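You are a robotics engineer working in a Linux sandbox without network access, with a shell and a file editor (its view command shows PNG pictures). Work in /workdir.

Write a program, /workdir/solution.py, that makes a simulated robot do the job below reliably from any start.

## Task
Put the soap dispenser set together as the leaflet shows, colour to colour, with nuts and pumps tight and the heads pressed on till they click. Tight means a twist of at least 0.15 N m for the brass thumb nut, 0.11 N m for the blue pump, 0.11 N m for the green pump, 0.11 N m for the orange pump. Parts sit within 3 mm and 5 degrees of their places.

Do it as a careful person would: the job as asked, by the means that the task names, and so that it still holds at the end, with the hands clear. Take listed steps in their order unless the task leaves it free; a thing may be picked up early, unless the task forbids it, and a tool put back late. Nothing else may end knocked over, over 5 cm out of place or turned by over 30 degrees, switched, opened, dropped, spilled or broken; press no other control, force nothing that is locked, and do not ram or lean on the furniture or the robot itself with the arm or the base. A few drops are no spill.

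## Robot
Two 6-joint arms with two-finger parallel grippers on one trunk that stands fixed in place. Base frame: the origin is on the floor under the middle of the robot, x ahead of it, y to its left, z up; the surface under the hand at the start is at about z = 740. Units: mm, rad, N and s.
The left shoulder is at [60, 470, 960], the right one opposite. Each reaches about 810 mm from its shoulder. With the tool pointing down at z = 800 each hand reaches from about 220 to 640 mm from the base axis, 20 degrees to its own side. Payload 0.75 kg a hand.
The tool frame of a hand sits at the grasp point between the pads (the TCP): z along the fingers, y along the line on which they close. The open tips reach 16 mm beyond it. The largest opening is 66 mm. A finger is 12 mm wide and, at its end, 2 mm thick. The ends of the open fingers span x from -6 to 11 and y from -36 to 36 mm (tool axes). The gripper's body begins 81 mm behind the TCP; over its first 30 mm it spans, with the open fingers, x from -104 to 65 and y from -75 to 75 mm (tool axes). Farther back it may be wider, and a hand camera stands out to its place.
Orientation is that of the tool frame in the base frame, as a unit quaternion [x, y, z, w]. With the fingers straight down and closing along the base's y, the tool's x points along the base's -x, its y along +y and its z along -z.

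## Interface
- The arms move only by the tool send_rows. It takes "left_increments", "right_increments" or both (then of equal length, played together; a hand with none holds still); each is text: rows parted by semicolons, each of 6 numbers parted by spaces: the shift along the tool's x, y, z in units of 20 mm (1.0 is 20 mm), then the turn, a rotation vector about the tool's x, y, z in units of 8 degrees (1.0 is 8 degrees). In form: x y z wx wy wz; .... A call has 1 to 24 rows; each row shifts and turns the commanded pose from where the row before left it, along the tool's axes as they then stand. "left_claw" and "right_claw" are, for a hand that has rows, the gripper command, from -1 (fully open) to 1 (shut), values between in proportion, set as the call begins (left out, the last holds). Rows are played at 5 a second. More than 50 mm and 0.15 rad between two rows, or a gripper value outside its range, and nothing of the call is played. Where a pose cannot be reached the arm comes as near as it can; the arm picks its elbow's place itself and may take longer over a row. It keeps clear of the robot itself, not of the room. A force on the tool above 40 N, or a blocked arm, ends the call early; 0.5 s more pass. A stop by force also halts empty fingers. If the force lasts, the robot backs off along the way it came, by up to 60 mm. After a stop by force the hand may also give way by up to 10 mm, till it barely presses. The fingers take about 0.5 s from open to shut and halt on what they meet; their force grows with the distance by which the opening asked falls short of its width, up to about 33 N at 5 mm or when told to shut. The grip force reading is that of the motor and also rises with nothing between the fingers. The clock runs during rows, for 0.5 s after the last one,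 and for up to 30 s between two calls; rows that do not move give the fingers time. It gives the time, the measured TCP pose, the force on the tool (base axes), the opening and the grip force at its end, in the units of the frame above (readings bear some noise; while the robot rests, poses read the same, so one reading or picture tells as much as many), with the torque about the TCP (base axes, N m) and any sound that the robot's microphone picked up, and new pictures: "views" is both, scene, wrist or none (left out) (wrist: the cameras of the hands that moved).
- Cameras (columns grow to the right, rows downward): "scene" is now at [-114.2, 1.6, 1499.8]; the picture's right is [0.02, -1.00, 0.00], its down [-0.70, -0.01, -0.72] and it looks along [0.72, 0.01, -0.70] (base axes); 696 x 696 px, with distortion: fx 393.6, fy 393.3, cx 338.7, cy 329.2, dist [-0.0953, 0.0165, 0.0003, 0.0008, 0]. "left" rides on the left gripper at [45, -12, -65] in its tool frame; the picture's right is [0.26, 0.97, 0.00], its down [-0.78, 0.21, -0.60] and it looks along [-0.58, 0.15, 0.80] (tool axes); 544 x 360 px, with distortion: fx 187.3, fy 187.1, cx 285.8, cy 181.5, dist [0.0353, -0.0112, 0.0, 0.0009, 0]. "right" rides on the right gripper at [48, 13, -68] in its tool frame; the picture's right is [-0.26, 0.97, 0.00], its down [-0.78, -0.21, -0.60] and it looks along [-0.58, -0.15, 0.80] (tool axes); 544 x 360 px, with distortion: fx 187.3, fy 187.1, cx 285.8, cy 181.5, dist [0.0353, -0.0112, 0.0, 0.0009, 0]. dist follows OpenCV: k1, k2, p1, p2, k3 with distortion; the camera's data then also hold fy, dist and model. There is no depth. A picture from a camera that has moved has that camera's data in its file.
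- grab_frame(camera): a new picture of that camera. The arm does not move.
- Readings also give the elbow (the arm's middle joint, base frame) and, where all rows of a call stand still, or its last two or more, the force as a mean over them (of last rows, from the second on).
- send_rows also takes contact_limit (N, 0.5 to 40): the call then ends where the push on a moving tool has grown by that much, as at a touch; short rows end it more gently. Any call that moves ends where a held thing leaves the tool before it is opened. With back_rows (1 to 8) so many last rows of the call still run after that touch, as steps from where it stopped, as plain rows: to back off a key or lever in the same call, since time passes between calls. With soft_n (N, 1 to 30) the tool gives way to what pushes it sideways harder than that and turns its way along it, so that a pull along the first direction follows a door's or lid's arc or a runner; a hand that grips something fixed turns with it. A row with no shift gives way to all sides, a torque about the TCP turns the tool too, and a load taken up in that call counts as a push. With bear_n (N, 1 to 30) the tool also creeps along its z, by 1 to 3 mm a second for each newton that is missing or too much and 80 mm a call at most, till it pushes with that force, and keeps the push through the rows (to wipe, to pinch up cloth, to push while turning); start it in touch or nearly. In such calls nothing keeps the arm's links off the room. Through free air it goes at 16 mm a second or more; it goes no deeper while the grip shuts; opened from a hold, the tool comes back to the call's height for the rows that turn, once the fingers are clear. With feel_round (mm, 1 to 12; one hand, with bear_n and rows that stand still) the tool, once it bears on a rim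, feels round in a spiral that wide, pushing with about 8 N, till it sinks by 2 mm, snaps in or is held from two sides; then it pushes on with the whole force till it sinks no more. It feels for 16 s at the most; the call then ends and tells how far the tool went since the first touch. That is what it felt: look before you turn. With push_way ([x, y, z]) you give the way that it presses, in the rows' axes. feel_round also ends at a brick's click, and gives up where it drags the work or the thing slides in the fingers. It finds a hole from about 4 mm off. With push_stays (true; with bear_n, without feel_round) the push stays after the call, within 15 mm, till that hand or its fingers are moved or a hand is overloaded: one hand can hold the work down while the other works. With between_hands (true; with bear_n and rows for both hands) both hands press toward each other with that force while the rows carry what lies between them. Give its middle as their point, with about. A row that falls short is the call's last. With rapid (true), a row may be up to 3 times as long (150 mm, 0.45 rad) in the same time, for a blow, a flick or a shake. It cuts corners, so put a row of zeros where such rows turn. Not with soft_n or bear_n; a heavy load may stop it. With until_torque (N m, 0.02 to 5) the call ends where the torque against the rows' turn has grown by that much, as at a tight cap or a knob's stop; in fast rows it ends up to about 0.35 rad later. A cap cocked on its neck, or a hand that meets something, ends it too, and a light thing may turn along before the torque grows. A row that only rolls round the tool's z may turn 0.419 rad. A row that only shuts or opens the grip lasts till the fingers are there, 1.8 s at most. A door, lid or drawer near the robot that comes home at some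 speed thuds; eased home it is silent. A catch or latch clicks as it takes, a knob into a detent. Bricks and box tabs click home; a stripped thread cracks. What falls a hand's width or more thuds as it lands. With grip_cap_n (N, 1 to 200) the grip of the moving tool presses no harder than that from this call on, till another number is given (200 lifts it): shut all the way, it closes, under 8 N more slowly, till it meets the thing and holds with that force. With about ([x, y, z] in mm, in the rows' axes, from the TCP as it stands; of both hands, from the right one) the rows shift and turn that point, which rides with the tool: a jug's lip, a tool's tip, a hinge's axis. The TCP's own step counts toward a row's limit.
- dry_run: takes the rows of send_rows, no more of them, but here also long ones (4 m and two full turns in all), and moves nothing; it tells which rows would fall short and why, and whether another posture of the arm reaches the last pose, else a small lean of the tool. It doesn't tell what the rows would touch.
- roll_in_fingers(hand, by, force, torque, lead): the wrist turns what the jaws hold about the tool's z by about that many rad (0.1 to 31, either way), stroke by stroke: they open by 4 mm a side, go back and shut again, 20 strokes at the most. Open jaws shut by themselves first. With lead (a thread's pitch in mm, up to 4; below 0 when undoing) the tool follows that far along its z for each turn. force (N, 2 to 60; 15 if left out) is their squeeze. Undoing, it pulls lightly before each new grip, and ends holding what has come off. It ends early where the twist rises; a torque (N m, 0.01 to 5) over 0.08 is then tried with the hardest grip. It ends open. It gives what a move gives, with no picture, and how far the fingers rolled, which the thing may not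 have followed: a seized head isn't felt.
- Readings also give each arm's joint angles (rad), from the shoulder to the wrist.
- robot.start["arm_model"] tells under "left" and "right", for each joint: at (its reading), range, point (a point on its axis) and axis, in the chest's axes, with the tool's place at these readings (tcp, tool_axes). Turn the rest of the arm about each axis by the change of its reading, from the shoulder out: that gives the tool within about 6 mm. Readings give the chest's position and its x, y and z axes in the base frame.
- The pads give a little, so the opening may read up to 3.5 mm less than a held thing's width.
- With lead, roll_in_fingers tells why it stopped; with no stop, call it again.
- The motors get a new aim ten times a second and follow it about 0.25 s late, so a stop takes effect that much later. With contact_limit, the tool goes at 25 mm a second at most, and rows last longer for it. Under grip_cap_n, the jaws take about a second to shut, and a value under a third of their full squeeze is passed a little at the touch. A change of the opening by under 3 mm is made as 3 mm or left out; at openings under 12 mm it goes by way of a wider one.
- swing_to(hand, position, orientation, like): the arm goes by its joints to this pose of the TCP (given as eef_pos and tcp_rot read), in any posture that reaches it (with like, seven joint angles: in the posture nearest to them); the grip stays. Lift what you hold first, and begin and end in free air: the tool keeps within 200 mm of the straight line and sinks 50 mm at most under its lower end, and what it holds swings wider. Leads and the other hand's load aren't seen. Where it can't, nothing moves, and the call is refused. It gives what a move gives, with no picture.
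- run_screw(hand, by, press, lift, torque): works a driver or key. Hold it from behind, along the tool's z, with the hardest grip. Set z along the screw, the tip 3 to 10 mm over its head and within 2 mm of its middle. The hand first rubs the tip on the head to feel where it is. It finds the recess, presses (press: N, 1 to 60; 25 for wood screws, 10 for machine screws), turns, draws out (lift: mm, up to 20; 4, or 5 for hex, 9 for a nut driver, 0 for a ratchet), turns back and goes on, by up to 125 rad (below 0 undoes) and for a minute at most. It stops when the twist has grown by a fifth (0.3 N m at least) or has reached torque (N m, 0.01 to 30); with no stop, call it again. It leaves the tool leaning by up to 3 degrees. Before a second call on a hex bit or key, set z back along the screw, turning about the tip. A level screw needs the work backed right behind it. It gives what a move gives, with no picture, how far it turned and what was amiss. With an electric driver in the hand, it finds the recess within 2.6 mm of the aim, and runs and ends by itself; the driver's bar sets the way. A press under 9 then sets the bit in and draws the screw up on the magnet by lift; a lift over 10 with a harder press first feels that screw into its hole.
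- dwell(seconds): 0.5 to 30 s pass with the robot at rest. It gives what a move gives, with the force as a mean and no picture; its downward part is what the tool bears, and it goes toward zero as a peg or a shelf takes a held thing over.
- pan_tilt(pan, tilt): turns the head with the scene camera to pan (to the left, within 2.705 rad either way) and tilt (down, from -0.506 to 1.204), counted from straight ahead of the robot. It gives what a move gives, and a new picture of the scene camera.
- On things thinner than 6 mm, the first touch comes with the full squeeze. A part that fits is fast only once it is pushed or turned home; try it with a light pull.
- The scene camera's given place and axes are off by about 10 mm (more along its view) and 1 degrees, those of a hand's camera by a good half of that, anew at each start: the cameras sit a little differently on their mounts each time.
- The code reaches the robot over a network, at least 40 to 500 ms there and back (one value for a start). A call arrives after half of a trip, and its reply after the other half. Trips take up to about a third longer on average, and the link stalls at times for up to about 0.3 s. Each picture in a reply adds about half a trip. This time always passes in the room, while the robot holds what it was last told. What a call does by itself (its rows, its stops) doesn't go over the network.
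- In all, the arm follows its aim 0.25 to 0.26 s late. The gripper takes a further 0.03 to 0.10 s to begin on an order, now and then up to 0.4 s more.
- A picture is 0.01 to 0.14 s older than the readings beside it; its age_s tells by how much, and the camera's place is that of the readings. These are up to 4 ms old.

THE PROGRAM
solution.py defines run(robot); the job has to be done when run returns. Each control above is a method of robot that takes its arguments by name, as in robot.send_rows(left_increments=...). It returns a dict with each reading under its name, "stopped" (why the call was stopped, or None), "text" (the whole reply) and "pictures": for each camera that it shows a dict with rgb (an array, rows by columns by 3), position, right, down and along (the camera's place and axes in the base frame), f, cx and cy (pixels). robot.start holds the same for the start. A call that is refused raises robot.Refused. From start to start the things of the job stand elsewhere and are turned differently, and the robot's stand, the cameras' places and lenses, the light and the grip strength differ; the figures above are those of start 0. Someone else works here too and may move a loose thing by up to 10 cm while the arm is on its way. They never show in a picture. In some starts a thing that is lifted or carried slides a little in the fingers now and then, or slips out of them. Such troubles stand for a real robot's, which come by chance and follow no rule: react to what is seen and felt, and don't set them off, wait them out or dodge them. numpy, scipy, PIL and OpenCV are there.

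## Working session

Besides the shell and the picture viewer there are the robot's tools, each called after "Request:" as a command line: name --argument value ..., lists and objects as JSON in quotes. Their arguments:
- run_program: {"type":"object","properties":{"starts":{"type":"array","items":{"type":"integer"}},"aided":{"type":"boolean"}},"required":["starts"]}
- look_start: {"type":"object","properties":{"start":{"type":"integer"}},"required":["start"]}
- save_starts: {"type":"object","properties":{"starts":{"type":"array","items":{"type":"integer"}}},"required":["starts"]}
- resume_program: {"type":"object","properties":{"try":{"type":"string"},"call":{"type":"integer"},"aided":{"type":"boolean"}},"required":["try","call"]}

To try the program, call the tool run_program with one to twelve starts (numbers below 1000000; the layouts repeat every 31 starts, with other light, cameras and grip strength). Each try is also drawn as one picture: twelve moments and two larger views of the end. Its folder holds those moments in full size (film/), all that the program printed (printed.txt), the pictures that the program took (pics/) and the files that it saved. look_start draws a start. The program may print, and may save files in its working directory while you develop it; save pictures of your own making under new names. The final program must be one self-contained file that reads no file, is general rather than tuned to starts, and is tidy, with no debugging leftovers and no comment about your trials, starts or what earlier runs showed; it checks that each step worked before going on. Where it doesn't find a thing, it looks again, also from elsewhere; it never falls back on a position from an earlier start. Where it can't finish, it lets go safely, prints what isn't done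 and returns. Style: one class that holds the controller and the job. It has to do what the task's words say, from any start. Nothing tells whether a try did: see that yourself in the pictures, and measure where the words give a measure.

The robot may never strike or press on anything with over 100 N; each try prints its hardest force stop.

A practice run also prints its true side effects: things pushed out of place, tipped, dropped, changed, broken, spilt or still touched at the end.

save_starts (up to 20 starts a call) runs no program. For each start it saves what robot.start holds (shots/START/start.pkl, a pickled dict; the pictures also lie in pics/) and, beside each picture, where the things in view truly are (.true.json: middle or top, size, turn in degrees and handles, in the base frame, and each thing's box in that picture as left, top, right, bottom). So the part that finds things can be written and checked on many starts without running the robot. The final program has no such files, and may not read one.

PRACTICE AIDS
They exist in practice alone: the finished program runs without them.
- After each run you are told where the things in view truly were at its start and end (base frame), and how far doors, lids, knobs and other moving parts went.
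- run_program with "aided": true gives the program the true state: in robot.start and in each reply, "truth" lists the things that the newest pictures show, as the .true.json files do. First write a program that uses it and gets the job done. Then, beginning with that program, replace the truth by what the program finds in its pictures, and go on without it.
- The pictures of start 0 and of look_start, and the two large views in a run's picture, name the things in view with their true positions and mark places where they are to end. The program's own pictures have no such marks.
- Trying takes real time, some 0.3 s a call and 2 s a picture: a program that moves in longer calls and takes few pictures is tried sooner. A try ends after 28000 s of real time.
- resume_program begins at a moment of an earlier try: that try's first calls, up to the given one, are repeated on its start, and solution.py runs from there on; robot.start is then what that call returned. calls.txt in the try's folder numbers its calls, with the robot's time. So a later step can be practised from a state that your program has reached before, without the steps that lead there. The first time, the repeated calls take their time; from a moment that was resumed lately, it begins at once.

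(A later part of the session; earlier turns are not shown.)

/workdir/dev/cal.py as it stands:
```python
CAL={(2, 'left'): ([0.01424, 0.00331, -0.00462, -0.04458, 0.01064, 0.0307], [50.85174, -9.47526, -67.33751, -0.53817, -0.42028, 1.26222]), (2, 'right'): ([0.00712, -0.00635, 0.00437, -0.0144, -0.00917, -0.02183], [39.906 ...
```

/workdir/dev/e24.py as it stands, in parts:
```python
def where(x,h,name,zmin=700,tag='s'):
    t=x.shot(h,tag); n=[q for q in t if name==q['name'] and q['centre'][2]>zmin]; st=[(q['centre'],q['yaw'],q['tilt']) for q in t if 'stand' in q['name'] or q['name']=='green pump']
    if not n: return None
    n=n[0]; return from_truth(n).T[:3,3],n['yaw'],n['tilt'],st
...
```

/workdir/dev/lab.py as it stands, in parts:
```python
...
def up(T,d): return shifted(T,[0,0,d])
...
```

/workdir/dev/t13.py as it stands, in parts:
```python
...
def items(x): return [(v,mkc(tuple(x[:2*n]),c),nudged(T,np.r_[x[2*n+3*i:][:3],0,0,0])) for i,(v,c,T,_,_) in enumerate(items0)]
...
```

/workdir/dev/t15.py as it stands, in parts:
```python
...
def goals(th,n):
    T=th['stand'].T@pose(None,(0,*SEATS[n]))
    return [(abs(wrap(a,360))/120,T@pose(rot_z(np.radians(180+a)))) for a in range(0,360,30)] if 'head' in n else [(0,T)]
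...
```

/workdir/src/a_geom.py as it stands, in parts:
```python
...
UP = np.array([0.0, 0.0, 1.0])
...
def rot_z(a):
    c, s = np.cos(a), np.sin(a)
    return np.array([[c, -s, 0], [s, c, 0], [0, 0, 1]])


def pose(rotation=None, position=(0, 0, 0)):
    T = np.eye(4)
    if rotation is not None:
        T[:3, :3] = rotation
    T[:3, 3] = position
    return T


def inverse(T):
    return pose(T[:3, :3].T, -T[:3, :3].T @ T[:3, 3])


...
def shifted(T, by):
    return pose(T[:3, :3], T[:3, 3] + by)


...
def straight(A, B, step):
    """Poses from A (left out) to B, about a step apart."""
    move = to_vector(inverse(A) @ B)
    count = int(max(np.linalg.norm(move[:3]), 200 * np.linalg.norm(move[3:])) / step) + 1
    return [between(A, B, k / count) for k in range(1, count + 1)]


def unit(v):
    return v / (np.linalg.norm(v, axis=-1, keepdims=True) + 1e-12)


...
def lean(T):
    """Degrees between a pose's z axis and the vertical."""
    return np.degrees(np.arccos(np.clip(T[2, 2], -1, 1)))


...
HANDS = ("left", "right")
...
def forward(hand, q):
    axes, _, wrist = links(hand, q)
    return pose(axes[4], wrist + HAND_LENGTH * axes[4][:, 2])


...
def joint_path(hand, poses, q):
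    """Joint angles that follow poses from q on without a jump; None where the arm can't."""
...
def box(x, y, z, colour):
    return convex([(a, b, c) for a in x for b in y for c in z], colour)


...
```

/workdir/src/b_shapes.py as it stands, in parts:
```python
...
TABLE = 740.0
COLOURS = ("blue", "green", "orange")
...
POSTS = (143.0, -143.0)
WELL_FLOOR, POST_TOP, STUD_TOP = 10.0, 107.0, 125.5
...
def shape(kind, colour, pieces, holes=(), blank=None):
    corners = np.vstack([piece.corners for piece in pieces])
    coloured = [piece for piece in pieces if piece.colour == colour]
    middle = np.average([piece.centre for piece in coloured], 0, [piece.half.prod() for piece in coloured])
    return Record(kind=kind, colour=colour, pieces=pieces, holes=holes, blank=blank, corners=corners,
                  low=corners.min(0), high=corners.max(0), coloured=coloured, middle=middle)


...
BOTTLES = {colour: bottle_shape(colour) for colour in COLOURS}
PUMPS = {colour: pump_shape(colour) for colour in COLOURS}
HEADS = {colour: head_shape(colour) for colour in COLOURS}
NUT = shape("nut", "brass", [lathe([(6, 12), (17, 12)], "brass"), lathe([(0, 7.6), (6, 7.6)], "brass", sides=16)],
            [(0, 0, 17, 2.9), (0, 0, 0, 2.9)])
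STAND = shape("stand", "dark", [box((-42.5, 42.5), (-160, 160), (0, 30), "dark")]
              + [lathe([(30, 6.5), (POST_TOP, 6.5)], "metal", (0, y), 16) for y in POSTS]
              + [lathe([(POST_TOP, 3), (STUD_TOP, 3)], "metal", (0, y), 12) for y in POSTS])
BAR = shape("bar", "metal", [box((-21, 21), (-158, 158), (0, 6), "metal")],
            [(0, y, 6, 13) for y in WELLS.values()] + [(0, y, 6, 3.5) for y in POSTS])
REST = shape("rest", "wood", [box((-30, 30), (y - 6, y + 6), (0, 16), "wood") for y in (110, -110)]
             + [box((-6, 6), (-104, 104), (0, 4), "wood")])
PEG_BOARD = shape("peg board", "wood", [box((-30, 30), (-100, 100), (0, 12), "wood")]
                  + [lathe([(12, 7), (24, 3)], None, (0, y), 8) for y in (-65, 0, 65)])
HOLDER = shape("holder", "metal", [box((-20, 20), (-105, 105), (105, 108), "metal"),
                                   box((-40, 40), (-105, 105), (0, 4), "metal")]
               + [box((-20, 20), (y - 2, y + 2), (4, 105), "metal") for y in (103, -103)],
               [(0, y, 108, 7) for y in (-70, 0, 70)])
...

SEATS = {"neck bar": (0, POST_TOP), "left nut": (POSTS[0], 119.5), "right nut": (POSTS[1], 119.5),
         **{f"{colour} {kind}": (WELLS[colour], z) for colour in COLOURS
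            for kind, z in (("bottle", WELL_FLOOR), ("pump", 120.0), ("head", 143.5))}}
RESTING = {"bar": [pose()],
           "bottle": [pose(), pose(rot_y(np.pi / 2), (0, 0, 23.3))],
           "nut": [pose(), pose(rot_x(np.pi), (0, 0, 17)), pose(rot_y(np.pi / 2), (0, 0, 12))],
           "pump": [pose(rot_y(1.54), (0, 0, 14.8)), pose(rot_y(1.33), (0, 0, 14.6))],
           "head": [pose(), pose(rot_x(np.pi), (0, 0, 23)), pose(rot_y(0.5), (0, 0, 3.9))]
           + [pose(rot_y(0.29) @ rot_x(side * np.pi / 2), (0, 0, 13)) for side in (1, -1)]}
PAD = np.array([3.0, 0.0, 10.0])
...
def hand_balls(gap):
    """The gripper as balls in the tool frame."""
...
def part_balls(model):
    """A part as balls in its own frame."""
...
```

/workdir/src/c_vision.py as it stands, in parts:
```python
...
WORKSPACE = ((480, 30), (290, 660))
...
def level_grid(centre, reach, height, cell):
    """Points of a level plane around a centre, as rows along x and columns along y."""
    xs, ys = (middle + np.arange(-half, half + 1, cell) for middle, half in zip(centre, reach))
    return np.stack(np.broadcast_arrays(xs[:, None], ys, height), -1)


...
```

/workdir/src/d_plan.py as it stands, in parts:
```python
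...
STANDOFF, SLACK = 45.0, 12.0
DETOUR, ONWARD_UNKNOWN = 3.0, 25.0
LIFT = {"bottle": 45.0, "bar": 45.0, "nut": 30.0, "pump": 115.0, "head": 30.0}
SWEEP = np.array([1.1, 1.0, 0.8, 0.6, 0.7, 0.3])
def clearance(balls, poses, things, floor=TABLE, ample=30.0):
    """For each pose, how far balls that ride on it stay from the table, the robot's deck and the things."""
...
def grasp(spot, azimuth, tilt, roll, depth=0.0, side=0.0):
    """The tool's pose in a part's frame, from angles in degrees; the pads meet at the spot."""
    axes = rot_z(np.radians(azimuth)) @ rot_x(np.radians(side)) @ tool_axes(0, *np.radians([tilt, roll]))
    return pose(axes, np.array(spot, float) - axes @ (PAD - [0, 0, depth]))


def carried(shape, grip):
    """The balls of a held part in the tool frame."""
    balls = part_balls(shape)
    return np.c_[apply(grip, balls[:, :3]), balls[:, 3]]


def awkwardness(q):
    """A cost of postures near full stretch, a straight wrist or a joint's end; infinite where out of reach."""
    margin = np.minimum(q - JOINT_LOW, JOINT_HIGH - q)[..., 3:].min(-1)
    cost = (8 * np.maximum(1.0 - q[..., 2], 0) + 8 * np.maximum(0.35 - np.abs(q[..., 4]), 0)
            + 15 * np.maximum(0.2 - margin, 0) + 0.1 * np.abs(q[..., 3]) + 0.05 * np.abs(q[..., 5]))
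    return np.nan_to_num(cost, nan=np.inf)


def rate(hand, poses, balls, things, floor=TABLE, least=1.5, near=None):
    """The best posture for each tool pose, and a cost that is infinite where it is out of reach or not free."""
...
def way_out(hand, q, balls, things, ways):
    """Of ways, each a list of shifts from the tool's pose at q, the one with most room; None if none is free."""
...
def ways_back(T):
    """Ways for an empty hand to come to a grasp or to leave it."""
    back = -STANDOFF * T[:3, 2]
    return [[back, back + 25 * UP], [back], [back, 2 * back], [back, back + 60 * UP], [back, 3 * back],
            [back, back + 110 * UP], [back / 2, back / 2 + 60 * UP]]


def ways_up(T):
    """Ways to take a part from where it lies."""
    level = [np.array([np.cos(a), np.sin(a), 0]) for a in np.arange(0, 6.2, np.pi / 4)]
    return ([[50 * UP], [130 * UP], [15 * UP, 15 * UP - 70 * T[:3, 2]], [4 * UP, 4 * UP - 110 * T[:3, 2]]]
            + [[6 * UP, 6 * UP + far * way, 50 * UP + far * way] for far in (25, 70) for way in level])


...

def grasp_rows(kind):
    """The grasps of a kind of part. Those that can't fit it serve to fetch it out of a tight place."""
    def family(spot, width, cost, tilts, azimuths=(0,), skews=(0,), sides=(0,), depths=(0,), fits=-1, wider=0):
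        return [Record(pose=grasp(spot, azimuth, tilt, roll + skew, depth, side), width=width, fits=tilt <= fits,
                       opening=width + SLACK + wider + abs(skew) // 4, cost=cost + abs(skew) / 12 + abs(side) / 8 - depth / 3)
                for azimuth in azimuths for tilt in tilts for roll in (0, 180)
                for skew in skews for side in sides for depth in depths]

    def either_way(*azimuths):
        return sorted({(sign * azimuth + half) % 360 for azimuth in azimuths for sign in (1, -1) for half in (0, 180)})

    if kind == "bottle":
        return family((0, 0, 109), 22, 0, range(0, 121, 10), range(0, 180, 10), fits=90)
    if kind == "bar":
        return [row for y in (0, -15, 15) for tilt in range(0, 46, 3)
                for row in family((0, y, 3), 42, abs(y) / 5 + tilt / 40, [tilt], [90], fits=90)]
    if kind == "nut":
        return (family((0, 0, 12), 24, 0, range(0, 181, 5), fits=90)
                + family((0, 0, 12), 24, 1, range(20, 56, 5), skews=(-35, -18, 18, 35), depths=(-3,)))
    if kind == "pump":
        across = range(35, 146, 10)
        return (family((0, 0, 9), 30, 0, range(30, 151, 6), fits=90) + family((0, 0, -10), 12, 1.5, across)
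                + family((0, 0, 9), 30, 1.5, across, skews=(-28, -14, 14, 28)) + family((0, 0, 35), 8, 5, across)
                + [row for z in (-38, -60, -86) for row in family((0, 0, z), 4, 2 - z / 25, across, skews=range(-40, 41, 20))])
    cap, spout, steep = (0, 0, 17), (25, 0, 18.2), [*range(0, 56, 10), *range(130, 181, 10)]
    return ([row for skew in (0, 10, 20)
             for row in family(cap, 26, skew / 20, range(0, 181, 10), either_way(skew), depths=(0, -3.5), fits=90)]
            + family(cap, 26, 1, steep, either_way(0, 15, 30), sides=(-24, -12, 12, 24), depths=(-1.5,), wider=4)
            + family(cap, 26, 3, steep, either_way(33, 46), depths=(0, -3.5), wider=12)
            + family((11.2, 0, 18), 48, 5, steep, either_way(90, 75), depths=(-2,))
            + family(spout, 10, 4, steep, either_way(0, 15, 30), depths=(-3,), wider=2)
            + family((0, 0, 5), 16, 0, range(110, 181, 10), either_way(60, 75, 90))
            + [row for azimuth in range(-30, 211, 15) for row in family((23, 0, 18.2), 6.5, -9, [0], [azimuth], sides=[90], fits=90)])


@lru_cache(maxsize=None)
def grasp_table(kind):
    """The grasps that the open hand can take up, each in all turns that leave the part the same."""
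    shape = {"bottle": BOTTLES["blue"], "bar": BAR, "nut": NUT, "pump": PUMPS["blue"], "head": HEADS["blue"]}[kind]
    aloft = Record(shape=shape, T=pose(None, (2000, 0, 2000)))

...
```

```bash
cd /workdir
python3 - <<'E'
s=open('src/d_plan.py').read()
a=s.index("def grasp_rows")
s=s[:a]+'''def grasp_rows(kind):
    """The grasps of a kind of thing. Those that can't fit a part serve to fetch it out of a tight place."""
    def family(spot, width, cost, tilts, azimuths=(0,), skews=(0,), sides=(0,), depths=(0,), fits=-1, wider=0):
        return [Record(pose=grasp(spot, azimuth, tilt, roll + skew, depth, side), width=width, fits=tilt <= fits,
                       opening=width + SLACK + wider + abs(skew) // 4,
                       cost=cost + abs(skew) / 12 + abs(side) / 8 - depth / 3)
                for azimuth in azimuths for tilt in tilts for roll in (0, 180)
                for skew in skews for side in sides for depth in depths]

    def either_way(*azimuths):
        return sorted({(sign * azimuth + half) % 360 for azimuth in azimuths for sign in (1, -1) for half in (0, 180)})

    if kind == "holder":
        return [row for y in (103, -103) for z in (45, 60) for row in family((-8, y, z), 4, 0, range(35, 86, 5), wider=6)]
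    if kind == "stand":
        return family((0, POSTS[0], 80), 13, 0, range(40, 81, 10), range(0, 360, 15), wider=6)
    if kind == "bottle":
        return family((0, 0, 109), 22, 0, range(0, 121, 10), range(0, 180, 10), fits=90)
    if kind == "bar":
        return [row for y in (0, -15, 15) for tilt in range(0, 46, 3)
                for row in family((0, y, 3), 42, abs(y) / 5 + tilt / 40, [tilt], [90], fits=90)]
    if kind == "nut":
        return (family((0, 0, 12), 24, 0, range(0, 181, 5), fits=90)
                + family((0, 0, 12), 24, 1, range(20, 56, 5), skews=(-36, -24, -12, 12, 24, 36), depths=(-3,)))
    if kind == "pump":
        across = range(35, 146, 10)
        return (family((0, 0, 9), 30, 0, range(30, 151, 6), fits=90) + family((0, 0, -10), 12, 1.5, across)
                + family((0, 0, 9), 30, 1.5, across, skews=(-28, -14, 14, 28)) + family((0, 0, 35), 8, 5, across)
                + [row for z in (-38, -60, -86) for row in family((0, 0, z), 4, 2 - z / 25, across, skews=range(-40, 41, 20))])
    cap, spout, steep = (0, 0, 17), (25, 0, 18.2), [*range(0, 56, 10), *range(130, 181, 10)]
    return ([row for skew in (0, 10, 20)
             for row in family(cap, 26, skew / 20, range(0, 181, 10), either_way(skew), depths=(0, -3.5), fits=90)]
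            + family(cap, 26, 1, steep, either_way(0, 15, 30), sides=(-24, -12, 12, 24), depths=(-1.5,), wider=2)
            + family(cap, 26, 3, steep, either_way(33, 46), depths=(0, -3.5), wider=12)
            + family((11.2, 0, 18), 48, 5, steep, either_way(90, 75), depths=(-2,))
            + family(spout, 10, 4, steep, either_way(0, 15, 30), depths=(-3,), wider=2)
            + family((0, 0, 5), 16, 0, range(110, 181, 10), either_way(60, 75, 90))
            + family((23, 0, 18.2), 6, -9, [0], range(-30, 211, 15), sides=[90], fits=90))


def table_of(kind, rows):
    """Grasps as arrays, each in all the turns that leave the thing the same."""
    spins = np.array([pose(rot_z(np.radians(turn))) for turn in range(0, 360, SYMMETRY[kind])])
    poses, widths, openings, costs, fits = (np.array([vars(row)[key] for row in rows])
                                            for key in ("pose", "width", "opening", "cost", "fits"))
    sight = np.degrees(np.arccos(np.clip(-poses[:, 2, :3] @ unit(PAD - [48, 0, -68]), -1, 1)))
    fitting = np.where(fits, 0.05 * np.maximum(30 - sight, 0) + 0.1 * np.maximum(sight - 75, 0), np.inf)
    return Record(poses=spins[None] @ poses[:, None], widths=widths, openings=openings, costs=costs, fitting=fitting)


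@lru_cache(maxsize=None)
def grasp_table(kind):
    """The grasps of a kind of thing that the open hand can take up."""
    aloft = Record(shape=next(shape for shape in SHAPES.values() if shape.kind == kind), T=pose(None, (2000, 0, 2000)))

    def room(row, gap, *backs):
        poses = np.array([aloft.T @ row.pose @ pose(None, -back * UP) for back in backs])
        return clearance(hand_balls(gap), poses, [aloft]).min()

    return table_of(kind, [row for row in grasp_rows(kind) if room(row, row.opening, 0, 10, 25) > 1.5
                           and (row.opening > row.width + SLACK or room(row, row.width, 0) > 1.5 * row.fits - 2.5)])


def hold_costs(hand, table, T, things, lift=12.0, extra=0.0, near=None):
    """Cost and posture of each grasp of a thing at a pose, with room to draw back and lift. Without things, by reach."""
    tools = T @ table.poses
    cost, q = np.full(tools.shape[:2], np.inf), np.zeros(tools.shape[:2] + (6,))
    corners = np.array([(x, y, z, 1) for x, side, z in ((-110, 18, -98), (62, 20, -74), (0, 70, -80)) for y in (side, -side)])
    able = ((tools[..., 2, :] @ corners.T).min(-1) > TABLE + 8) & np.isfinite(table.costs + extra)[:, None]
    for opening in np.unique(table.openings[able.any(1)]):
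        some = able & (table.openings == opening)[:, None]
        q[some], cost[some] = rate(hand, tools[some], hand_balls(opening), things, near=near)
        for away in () if things is None else (tools @ pose(None, -25 * UP), pose(None, lift * UP) @ tools):
            some &= np.isfinite(cost)
            if some.any():
                cost[some] = 0.75 * cost[some] + 0.25 * rate(hand, away[some], hand_balls(opening), things, least=0.5)[1]
    row, spin = np.arange(len(cost)), cost.argmin(1)
    return cost[row, spin] + extra, q[row, spin]


def pick_cost(shape, T, things):
    table = grasp_table(shape.kind)
    return min(hold_costs(hand, table, T, things, extra=table.costs)[0].min() for hand in HANDS)


def fitting_costs(shape, goals, things):
    """For each hand and grasp, the cost of fitting a part at the best of its goals, given as (cost, pose)."""
    table = grasp_table(shape.kind)
    return {hand: table.costs + np.min([cost + hold_costs(hand, table, T, things, LIFT[shape.kind], table.fitting)[0]
                                        for cost, T in goals], 0) for hand in HANDS}


def free_places(shape, T, things, area):
    """Poses in which a part that is at T could be laid down among the things, each with a cost."""
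    spots = level_grid(*WORKSPACE, TABLE, 35).reshape(-1, 3)
    spots = spots[(spots[:, :2] @ area[:, :2].T + area[:, 2]).max(1) < 0]
    rests = RESTING[shape.kind][:1]
    if shape.kind in ("nut", "head") and lean(T) > 45:
        rests = rests + RESTING[shape.kind][-2 if shape.kind == "head" else -1:]
    places = []
    for rest in rests:
        span = SYMMETRY[shape.kind] if rest[2, 2] > 0.99 else 360
        poses = np.array([pose(rot_z(turn), spot) @ rest for spot in spots for turn in np.radians(np.arange(0, span, 45))])
        room = clearance(part_balls(shape), poses, things, floor=0, ample=60)
        best = np.argsort(-room + 0.06 * np.abs(poses[:, 1, 3]))[:400]
        places += [((60 - room[k]) / 30, poses[k]) for k in best if room[k] > 14]
    return places


def stopovers(shape, places, holds, fittings, things):
    """Of places to lay a part down, some that one of the holds can reach, with the cost of fitting it from there."""
    table = grasp_table(shape.kind)

    def onward(place, among):
        return min(ONWARD_UNKNOWN, *(hold_costs(hand, table, place, among, extra=fittings[hand])[0].min() for hand in HANDS))

    rough = []
    for cost, place in places:
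        there = min(hold_costs(hand, grasps, place, None, extra=extra)[0].min() for hand, grasps, extra in holds)
        if np.isfinite(there):
            rough.append((cost + there + onward(place, None), cost, place))
    rough.sort(key=lambda entry: entry[0])
    return [(cost + onward(place, things), place) for _, cost, place in rough[:12] + rough[12:120:6]]


def moves_of(hand, table, costs, q, **details):
    return [Record(cost=costs[k], hand=hand, q=q[k], width=table.widths[k], opening=table.openings[k], **details)
            for k in np.flatnonzero(np.isfinite(costs))]


def plan_moves(shape, T, goals, things, later, area):
    """Ways to take a part toward its goals. With later things given, it is only to be set aside for that time."""
    table = grasp_table(shape.kind)
    picks = {hand: hold_costs(hand, table, T, things) for hand in HANDS}
    fittings = fitting_costs(shape, goals, later or things)
    moves = [move for hand, (costs, q) in picks.items() if not later
             for move in moves_of(hand, table, costs + fittings[hand], q, direct=True)]
    holds = []
    for hand, (costs, _) in picks.items():
        costs = costs + table.costs
        if np.isfinite(costs).any():
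            holds.append((hand, table, np.where(costs < np.sort(costs)[:120][-1] + 1e-6, costs, np.inf)))
    if holds and shape is not BAR and not any(move.cost < DETOUR + 3 for move in moves):
        stops = stopovers(shape, free_places(shape, T, things + (later or []), area), holds, fittings, later or things)
        for hand, _, extra in holds if stops else ():
            costs = np.min([cost + hold_costs(hand, table, place, things, 40, extra)[0] for cost, place in stops], 0)
            moves += moves_of(hand, table, DETOUR + costs, picks[hand][1], direct=False)
    return moves


def first_free(moves, thing, things, lifted=True):
    """The best of the moves whose grasp can be got at and, if it is to be lifted, left again with the thing."""
    for move in sorted(moves, key=lambda move: move.cost)[:150]:
        tool = forward(move.hand, move.q)
        move.grasp = inverse(thing.T) @ tool
        move.entry = way_out(move.hand, move.q, hand_balls(move.opening), things + [thing], ways_back(tool))
        laden = np.vstack([hand_balls(move.width), carried(thing.shape, inverse(move.grasp))])
        if move.entry and (not lifted or way_out(move.hand, move.q, laden, things, ways_up(tool))):
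            return move
    return None


def sweep_room(fixture, goal, thing):
    """How much nearer than is safe a fixture that is dragged to a goal comes to a thing; below zero they touch."""
    poses = np.array([fixture.T] + straight(fixture.T, goal, 12))
    seen = np.array([fixture.T @ inverse(T) @ thing.T for T in poses])
    room = clearance(part_balls(thing.shape), seen + pose(None, (1000, 0, 0)) - np.eye(4),
                     [Record(shape=fixture.shape, T=shifted(fixture.T, (1000, 0, 0)))], floor=0)
    return room.min() - min(room[0] - 1, 4)


def drag_moves(fixture, goal, things):
    """Grasps with which an arm can drag a fixture to a goal."""
    table = grasp_table(fixture.shape.kind)
    moves = []
    for hand in HANDS:
        costs, q = hold_costs(hand, table, fixture.T, things)
        for move in sorted(moves_of(hand, table, costs, q), key=lambda move: move.cost)[:25]:
            hold = inverse(fixture.T) @ forward(hand, move.q)
            poses = [T @ hold for T in straight(fixture.T, goal, 12)]
            path = joint_path(hand, poses, move.q)
            room = clearance(hand_balls(move.opening), np.array(poses), things).min()
            if path and room > 4:
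                move.cost += awkwardness(np.array(path)).max() + 15 / room
                moves.append(move)
    return moves


'''
s=s.replace('''LIFT = {"bottle"''','''SYMMETRY = {"bottle": 180, "bar": 180, "nut": 10, "pump": 10, "head": 360, "holder": 180, "stand": 180}
LIFT = {"bottle"''')
open('src/d_plan.py','w').write(s)

s=open('src/b_shapes.py').read()
s=s.replace('''REST = shape(''','''BARRED_STAND = shape("stand", "dark", STAND.pieces + [box((-21, 21), (-158, 158), (POST_TOP, POST_TOP + 6), "metal")])
REST = shape(''')
s=s.replace('''SEATS = {''','''SHAPES = {"stand": STAND, "neck bar": BAR, "peg board": PEG_BOARD, "pump holder": HOLDER,
          **{f"{colour} bottle": BOTTLES[colour] for colour in COLOURS}, "left nut": NUT, "right nut": NUT,
          **{f"{colour} pump": PUMPS[colour] for colour in COLOURS},
          **{f"{colour} head": HEADS[colour] for colour in COLOURS}}
SEATS = {''')
s=s.replace('("head", 143.5))}}','("head", 147.5))}}')
open('src/b_shapes.py','w').write(s)
E
grep -n "SEATS = " -A3 src/b_shapes.py
```

```text
66:SEATS = {"neck bar": (0, POST_TOP), "left nut": (POSTS[0], 119.5), "right nut": (POSTS[1], 119.5),
67-         **{f"{colour} {kind}": (WELLS[colour], z) for colour in COLOURS
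68-            for kind, z in (("bottle", WELL_FLOOR), ("pump", 120.0), ("head", 147.5))}}
69-RESTING = {"bar": [pose()],
```

```bash
cd /workdir && ls -la . src dev && cat mk.sh && wc -l src/*.py && cat src/a_geom.py
```

```text
.:
total 132
drwxr-xr-x 10 agent agent  4096 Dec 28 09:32 .
drwxr-xr-x 22 root  root   4096 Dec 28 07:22 ..
-rw-r--r--  1 agent agent   246 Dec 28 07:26 crop.py
drwxr-xr-x  2 agent agent  4096 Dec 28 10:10 dev
-rwxr-xr-x  1 agent agent    72 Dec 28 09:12 mk.sh
drwxr-xr-x  2 agent agent  4096 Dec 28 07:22 pics
drwxr-xr-x 71 agent agent  4096 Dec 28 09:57 runs
drwxr-xr-x 33 agent agent  4096 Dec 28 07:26 shots
-rw-r--r--  1 agent agent 72873 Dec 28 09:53 solution.py
drwxr-xr-x  2 agent agent  4096 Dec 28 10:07 src
drwxr-xr-x  3 agent agent  4096 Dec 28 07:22 start0
drwxr-xr-x  2 agent agent  4096 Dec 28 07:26 v
drwxr-xr-x  2 agent agent  4096 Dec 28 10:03 worlds

dev:
total 288
drwxr-xr-x  2 agent agent 4096 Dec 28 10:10 .
drwxr-xr-x 10 agent agent 4096 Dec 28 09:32 ..
-rw-r--r--  1 agent agent 4288 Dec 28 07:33 ba.py
-rw-r--r--  1 agent agent  546 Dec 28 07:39 cal.py
-rw-r--r--  1 agent agent 4754 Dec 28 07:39 ctl.py
-rw-r--r--  1 agent agent 1187 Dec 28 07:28 e1.py
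-rw-r--r--  1 agent agent 1141 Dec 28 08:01 e10.py
-rw-r--r--  1 agent agent 1503 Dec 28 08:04 e11.py
-rw-r--r--  1 agent agent 1018 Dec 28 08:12 e12.py
-rw-r--r--  1 agent agent 1956 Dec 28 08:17 e13.py
-rw-r--r--  1 agent agent 1158 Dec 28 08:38 e14.py
-rw-r--r--  1 agent agent 1179 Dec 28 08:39 e15.py
-rw-r--r--  1 agent agent 1240 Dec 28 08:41 e16.py
-rw-r--r--  1 agent agent 1808 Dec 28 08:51 e17.py
-rw-r--r--  1 agent agent 1249 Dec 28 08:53 e18.py
-rw-r--r--  1 agent agent  832 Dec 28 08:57 e19.py
-rw-r--r--  1 agent agent 1072 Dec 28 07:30 e2.py
-rw-r--r--  1 agent agent 1489 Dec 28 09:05 e20.py
-rw-r--r--  1 agent agent  808 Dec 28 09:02 e21.py
-rw-r--r--  1 agent agent  888 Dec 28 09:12 e22.py
-rw-r--r--  1 agent agent  406 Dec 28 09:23 e23.py
-rw-r--r--  1 agent agent 1856 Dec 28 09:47 e24.py
-rw-r--r--  1 agent agent  738 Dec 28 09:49 e25.py
-rw-r--r--  1 agent agent  572 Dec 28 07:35 e3.py
-rw-r--r--  1 agent agent  950 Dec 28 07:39 e4.py
-rw-r--r--  1 agent agent 1736 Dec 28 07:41 e5.py
-rw-r--r--  1 agent agent 2038 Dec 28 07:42 e6.py
-rw-r--r--  1 agent agent  799 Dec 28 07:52 e7.py
-rw-r--r--  1 agent agent 1086 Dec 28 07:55 e8.py
-rw-r--r--  1 agent agent 1239 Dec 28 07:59 e9.py
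-rw-r--r--  1 agent agent  963 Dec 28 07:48 f1.py
-rw-r--r--  1 agent agent 1212 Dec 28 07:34 fitk.py
-rw-r--r--  1 agent agent 3297 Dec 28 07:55 fitshape.py
-rw-r--r--  1 agent agent  834 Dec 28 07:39 getcal.py
-rw-r--r--  1 agent agent 2533 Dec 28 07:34 kin.py
-rw-r--r--  1 agent agent 2934 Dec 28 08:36 lab.py
-rw-r--r--  1 agent agent 1923 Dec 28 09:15 off.py
-rw-r--r--  1 agent agent 1013 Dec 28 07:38 ortho.py
-rw-r--r--  1 agent agent  185 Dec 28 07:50 s1.py
-rw-r--r--  1 agent agent 1209 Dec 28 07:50 s2.py
-rw-r--r--  1 agent agent 1164 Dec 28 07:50 s3.py
-rw-r--r--  1 agent agent  699 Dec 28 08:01 sh.py
-rw-r--r--  1 agent agent 1412 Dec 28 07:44 show.py
-rw-r--r--  1 agent agent 1026 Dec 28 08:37 t1.py
-rw-r--r--  1 agent agent  576 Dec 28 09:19 t10.py
-rw-r--r--  1 agent agent  151 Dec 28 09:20 t11.py
-rw-r--r--  1 agent agent 2449 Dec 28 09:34 t12.py
-rw-r--r--  1 agent agent 2066 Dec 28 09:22 t13.py
-rw-r--r--  1 agent agent  803 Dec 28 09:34 t14.py
-rw-r--r--  1 agent agent 1948 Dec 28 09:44 t15.py
-rw-r--r--  1 agent agent  520 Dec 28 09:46 t16.py
-rw-r--r--  1 agent agent  480 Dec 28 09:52 t17.py
-rw-r--r--  1 agent agent  303 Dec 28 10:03 t18.py
-rw-r--r--  1 agent agent  838 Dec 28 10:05 t19.py
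-rw-r--r--  1 agent agent  551 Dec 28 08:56 t2.py
-rw-r--r--  1 agent agent 1147 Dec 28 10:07 t20.py
-rw-r--r--  1 agent agent 1296 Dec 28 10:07 t21.py
-rw-r--r--  1 agent agent 1723 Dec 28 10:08 t22.py
-rw-r--r--  1 agent agent 1291 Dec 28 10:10 t23.py
-rw-r--r--  1 agent agent  828 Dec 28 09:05 t3.py
-rw-r--r--  1 agent agent  561 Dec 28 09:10 t4.py
-rw-r--r--  1 agent agent  258 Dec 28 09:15 t5.py
-rw-r--r--  1 agent agent  978 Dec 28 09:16 t6.py
-rw-r--r--  1 agent agent 2466 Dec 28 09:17 t7.py
-rw-r--r--  1 agent agent  878 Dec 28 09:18 t8.py
-rw-r--r--  1 agent agent  389 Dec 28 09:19 t9.py
-rw-r--r--  1 agent agent 1067 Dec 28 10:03 top.py
-rw-r--r--  1 agent agent 2254 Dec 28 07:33 vis.py
-rw-r--r--  1 agent agent 4306 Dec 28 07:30 xlib.py

src:
total 88
drwxr-xr-x  2 agent agent  4096 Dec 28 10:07 .
drwxr-xr-x 10 agent agent  4096 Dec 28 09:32 ..
-rw-r--r--  1 agent agent 10485 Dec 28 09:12 a_geom.py
-rw-r--r--  1 agent agent  7424 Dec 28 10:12 b_shapes.py
-rw-r--r--  1 agent agent 14856 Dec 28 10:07 c_vision.py
-rw-r--r--  1 agent agent  7199 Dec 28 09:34 c_wsearch.py
-rw-r--r--  1 agent agent 17767 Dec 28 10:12 d_plan.py
-rw-r--r--  1 agent agent  8133 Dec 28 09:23 e_motion.py
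-rw-r--r--  1 agent agent  6667 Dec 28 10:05 f_survey.py
#!/bin/bash
cat src/[a-y]_*.py dev/cal.py dev/lab.py "$@" > solution.py
  277 src/a_geom.py
  132 src/b_shapes.py
  288 src/c_vision.py
  121 src/c_wsearch.py
  323 src/d_plan.py
  172 src/e_motion.py
  121 src/f_survey.py
 1434 total
"""Puts the soap dispenser set together with two arms.

The hands first calibrate their joints and cameras on the stand and survey the
table. Every part is then found again from close by, gripped, measured in the
fingers and fitted, in the leaflet's order: bottles, neck bar, nuts, pumps and
heads. Each step is checked by sight or touch before the next one begins.

Lengths are in mm, angles in rad unless a name says degrees. A pose is a 4 x 4
matrix in the base frame.
"""
from functools import lru_cache
from types import SimpleNamespace as Record

import cv2
import numpy as np
from scipy.ndimage import map_coordinates
from scipy.optimize import least_squares
from scipy.spatial import ConvexHull
from scipy.spatial.transform import Rotation

# ---------------------------------------------------------------- geometry

UP = np.array([0.0, 0.0, 1.0])


def rot_x(a):
    c, s = np.cos(a), np.sin(a)
    return np.array([[1, 0, 0], [0, c, -s], [0, s, c]])


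def rot_y(a):
    c, s = np.cos(a), np.sin(a)
    return np.array([[c, 0, s], [0, 1, 0], [-s, 0, c]])


def rot_z(a):
    c, s = np.cos(a), np.sin(a)
    return np.array([[c, -s, 0], [s, c, 0], [0, 0, 1]])


def pose(rotation=None, position=(0, 0, 0)):
    T = np.eye(4)
    if rotation is not None:
        T[:3, :3] = rotation
    T[:3, 3] = position
    return T


def inverse(T):
    return pose(T[:3, :3].T, -T[:3, :3].T @ T[:3, 3])


def apply(T, points):
    return np.asarray(points, float) @ T[:3, :3].T + T[:3, 3]


def shifted(T, by):
    return pose(T[:3, :3], T[:3, 3] + by)


def to_pose(v):
    """The pose of a shift and a rotation vector."""
    return pose(cv2.Rodrigues(np.array(v[3:6], float))[0], v[:3])


def to_vector(T):
    return np.r_[T[:3, 3], Rotation.from_matrix(T[:3, :3]).as_rotvec()]


def nudged(T, v):
    """T shifted and turned about its own origin, both in base axes."""
    return pose(to_pose(v)[:3, :3] @ T[:3, :3], T[:3, 3] + v[:3])


def turned_about(T, point, angle):
    """T turned about the vertical through a point."""
    return pose(rot_z(angle), point - rot_z(angle) @ point) @ T


def between(A, B, share):
    turn = to_vector(inverse(A) @ B)[3:] * share
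    return pose(A[:3, :3] @ to_pose(np.r_[0, 0, 0, turn])[:3, :3],
                A[:3, 3] + share * (B[:3, 3] - A[:3, 3]))


def straight(A, B, step):
    """Poses from A (left out) to B, about a step apart."""
    move = to_vector(inverse(A) @ B)
    count = int(max(np.linalg.norm(move[:3]), 200 * np.linalg.norm(move[3:])) / step) + 1
    return [between(A, B, k / count) for k in range(1, count + 1)]


def unit(v):
    return v / (np.linalg.norm(v, axis=-1, keepdims=True) + 1e-12)


def wrap(angle, period=2 * np.pi):
    return (angle + period / 2) % period - period / 2


def heading(T):
    return np.arctan2(T[1, 0], T[0, 0])


def lean(T):
    """Degrees between a pose's z axis and the vertical."""
    return np.degrees(np.arccos(np.clip(T[2, 2], -1, 1)))


def tool_axes(azimuth, tilt, roll=0.0):
    """A tool that points down, tilted toward an azimuth and rolled about its z."""
    return rot_z(azimuth) @ rot_y(np.pi - tilt) @ rot_z(roll)


# -------------------------------------------------------------- kinematics

HANDS = ("left", "right")
OTHER = {"left": "right", "right": "left"}
MIRROR = {"left": -1.0, "right": 1.0}
SHOULDER = {"left": np.array([60.0, 470, 960]), "right": np.array([60.0, -470, 960])}
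UPPER_ARM = np.array([60.0, 0, 300])
FOREARM, HAND_LENGTH = 300.0, 199.7
JOINT_LOW = np.array([-3.0, -1.7, 0.36, -2.95, -1.75, -2.97])
JOINT_HIGH = np.array([3.0, 1.17, 2.9, 2.95, 2.1, 2.97])


def links(hand, q):
    """Axes of the arm's links, with the elbow's and the wrist's place."""
    s = MIRROR[hand]
    waist = rot_z(s * q[0])
    upper = waist @ rot_y(q[1])
    fore = upper @ rot_y(q[2])
    rolled = fore @ rot_z(s * q[3])
    bent = rolled @ rot_y(q[4])
    elbow = SHOULDER[hand] + upper @ UPPER_ARM
    return (upper, fore, rolled, bent, bent @ rot_z(s * q[5])), elbow, elbow + FOREARM * fore[:, 2]


def forward(hand, q):
    axes, _, wrist = links(hand, q)
    return pose(axes[4], wrist + HAND_LENGTH * axes[4][:, 2])


def joint_lines(hand, q):
    """A point on each joint's axis, and its direction."""
    (upper, fore, rolled, bent, _), elbow, wrist = links(hand, q)
    s = MIRROR[hand]
    return (np.array([SHOULDER[hand], SHOULDER[hand], elbow, wrist, wrist, wrist]),
            np.array([s * UP, upper[:, 1], upper[:, 1], s * fore[:, 2], rolled[:, 1], s * bent[:, 2]]))


def jacobian(hand, q, point):
    places, axes = joint_lines(hand, q)
    return np.vstack([np.cross(axes, point - places).T, axes.T])


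def gravity_torque(hand, q):
    """N m that the arm's own weight puts on each joint."""
    (upper, fore, _, bent, tool), elbow, wrist = links(hand, q)
    places, axes = joint_lines(hand, q)
    torque = np.zeros(6)
    for joints, mass, centre in ((2, 0.79, SHOULDER[hand] + upper @ [21, 0, 206]),
                                 (3, 0.32, elbow + 106 * fore[:, 2]),
                                 (4, 0.41, elbow + 251 * fore[:, 2]),
                                 (5, 0.12, wrist + 47 * bent[:, 2]),
                                 (6, 0.60, wrist + tool @ [-22, 0, 120])):
        arm = centre - places[:joints]
        torque[:joints] += 0.00981 * mass * (axes[:joints, 1] * arm[:, 0] - axes[:joints, 0] * arm[:, 1])
    return torque


def postures(hand, poses):
    """Joint angles for many tool poses, shaped (pose, wrist flip, joint); NaN where out of reach."""
    s, upper = MIRROR[hand], np.linalg.norm(UPPER_ARM)
    R = poses[:, :3, :3]
    wrist = poses[:, :3, 3] - HAND_LENGTH * R[:, :, 2] - SHOULDER[hand]
    azimuth = np.arctan2(wrist[:, 1], wrist[:, 0])
    cosine = ((wrist ** 2).sum(1) - upper ** 2 - FOREARM ** 2) / (2 * upper * FOREARM)
    bend = np.arccos(np.clip(cosine, -1, 1))
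    pitch = (np.arctan2(np.hypot(wrist[:, 0], wrist[:, 1]), wrist[:, 2])
             - np.arctan2(FOREARM * np.sin(bend), upper + FOREARM * np.cos(bend)))
    kink = np.arctan2(UPPER_ARM[0], UPPER_ARM[2])
    ca, sa, cp, sp = np.cos(azimuth), np.sin(azimuth), np.cos(pitch + bend), np.sin(pitch + bend)
    M = np.array([[ca * cp, sa * cp, -sp], [-sa, ca, 0 * sa], [ca * sp, sa * sp, cp]]).transpose(2, 0, 1) @ R
    q = np.stack([np.stack([s * azimuth, pitch - kink, bend + kink,
                            s * np.arctan2(f * M[:, 1, 2], f * M[:, 0, 2]),
                            f * np.arccos(np.clip(M[:, 2, 2], -1, 1)),
                            s * np.arctan2(f * M[:, 2, 1], -f * M[:, 2, 0])], 1) for f in (1, -1)], 1)
    q[((q < JOINT_LOW) | (q > JOINT_HIGH)).any(2)] = np.nan
    return q


def joint_path(hand, poses, q):
    """Joint angles that follow poses from q on without a jump; None where the arm can't."""
    path = []
    for options in postures(hand, np.array(poses)):
        jumps = np.nan_to_num(np.abs(options - q).max(1), nan=9)
        if jumps.min() > 0.6:
            return None
        q = options[jumps.argmin()]
        path.append(q)
    return path


# ------------------------------------------------------------ convex pieces

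def convex(points, colour):
    """A convex piece: corners, face planes, and edges with the faces on either side."""
    points = np.asarray(points, float)
    hull = ConvexHull(points)
    face, k = np.nonzero(hull.neighbors > np.arange(len(hull.neighbors))[:, None])
    near, far = hull.equations[face], hull.equations[hull.neighbors[face, k]]
    sharp = (near[:, :3] * far[:, :3]).sum(1) < 0.99999
    corners = points[hull.vertices]
    centre = (corners.min(0) + corners.max(0)) / 2
    return Record(corners=corners, colour=colour, planes=np.unique(hull.equations.round(5), axis=0),
                  start=points[hull.simplices[face, (k + 1) % 3]][sharp],
                  end=points[hull.simplices[face, (k + 2) % 3]][sharp],
                  near=near[sharp], far=far[sharp], centre=centre, half=corners.max(0) - centre, round=False,
                  radius=np.linalg.norm(corners - centre, axis=1).max())


def box(x, y, z, colour):
    return convex([(a, b, c) for a in x for b in y for c in z], colour)


def ring(rx, ry, z, centre=(0, 0), sides=24):
    a = np.arange(sides) * 2 * np.pi / sides
    return np.c_[centre[0] + rx * np.cos(a), centre[1] + ry * np.sin(a), np.full(sides, float(z))]


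def lathe(profile, colour, centre=(0, 0), sides=24):
    """A piece about the z axis from rows of (z, radius) or (z, x radius, y radius)."""
    grow = 2 / (1 + np.cos(np.pi / sides))
    piece = convex(np.vstack([ring(grow * row[1], grow * row[-1], row[0], centre, sides)
                              for row in profile]), colour)
    piece.round = True
    return piece


def along_edges(start, end, spacing):
    """Points along line segments, with the number of the segment that each lies on."""
    length = np.linalg.norm(end - start, axis=1)
    reach = np.r_[0, np.cumsum(length)]
    at = np.arange(spacing / 2, reach[-1], spacing)
    index = np.searchsorted(reach, at) - 1
    share = (at - reach[index]) / length[index]
    return start[index] + share[:, None] * (end - start)[index], index


def distance_to(piece, points):
    """About how far points lie outside a piece; a round one counts as the cylinder that holds it."""
    off = np.abs(points - piece.centre)
    if piece.round:
        squeeze = piece.half[0] / piece.half[1]
        beyond = np.stack([np.hypot(off[:, 0], off[:, 1] * squeeze) - piece.half[0], off[:, 2] - piece.half[2]])
    else:
        beyond = (off - piece.half).T
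    distance = np.sqrt((np.maximum(beyond, 0) ** 2).sum(0)) + np.minimum(beyond.max(0), 0)
    if not piece.round and np.abs(piece.planes[:, :3]).max(1).min() < 0.999:
        distance = np.maximum(distance, (points @ piece.planes[:, :3].T + piece.planes[:, 3]).max(1))
    return distance


def pierces(piece, eye, points, limit=1.0, margin=0.0):
    """Which rays from the eye to the points meet the piece before that share of their length."""
    rays = points - eye
    hit = np.zeros(len(points), bool)
    near = np.linalg.norm(np.cross(unit(rays), piece.centre - eye), axis=1) < piece.radius + abs(margin)
    if near.any():
        slope = rays[near] @ piece.planes[:, :3].T + 1e-12
        t = (margin - piece.planes[:, :3] @ eye - piece.planes[:, 3]) / slope
        enter, leave = np.where(slope < 0, t, 0).max(1), np.where(slope > 0, t, np.inf).min(1)
        hit[near] = (enter < leave) & (enter < limit)
    return hit
```

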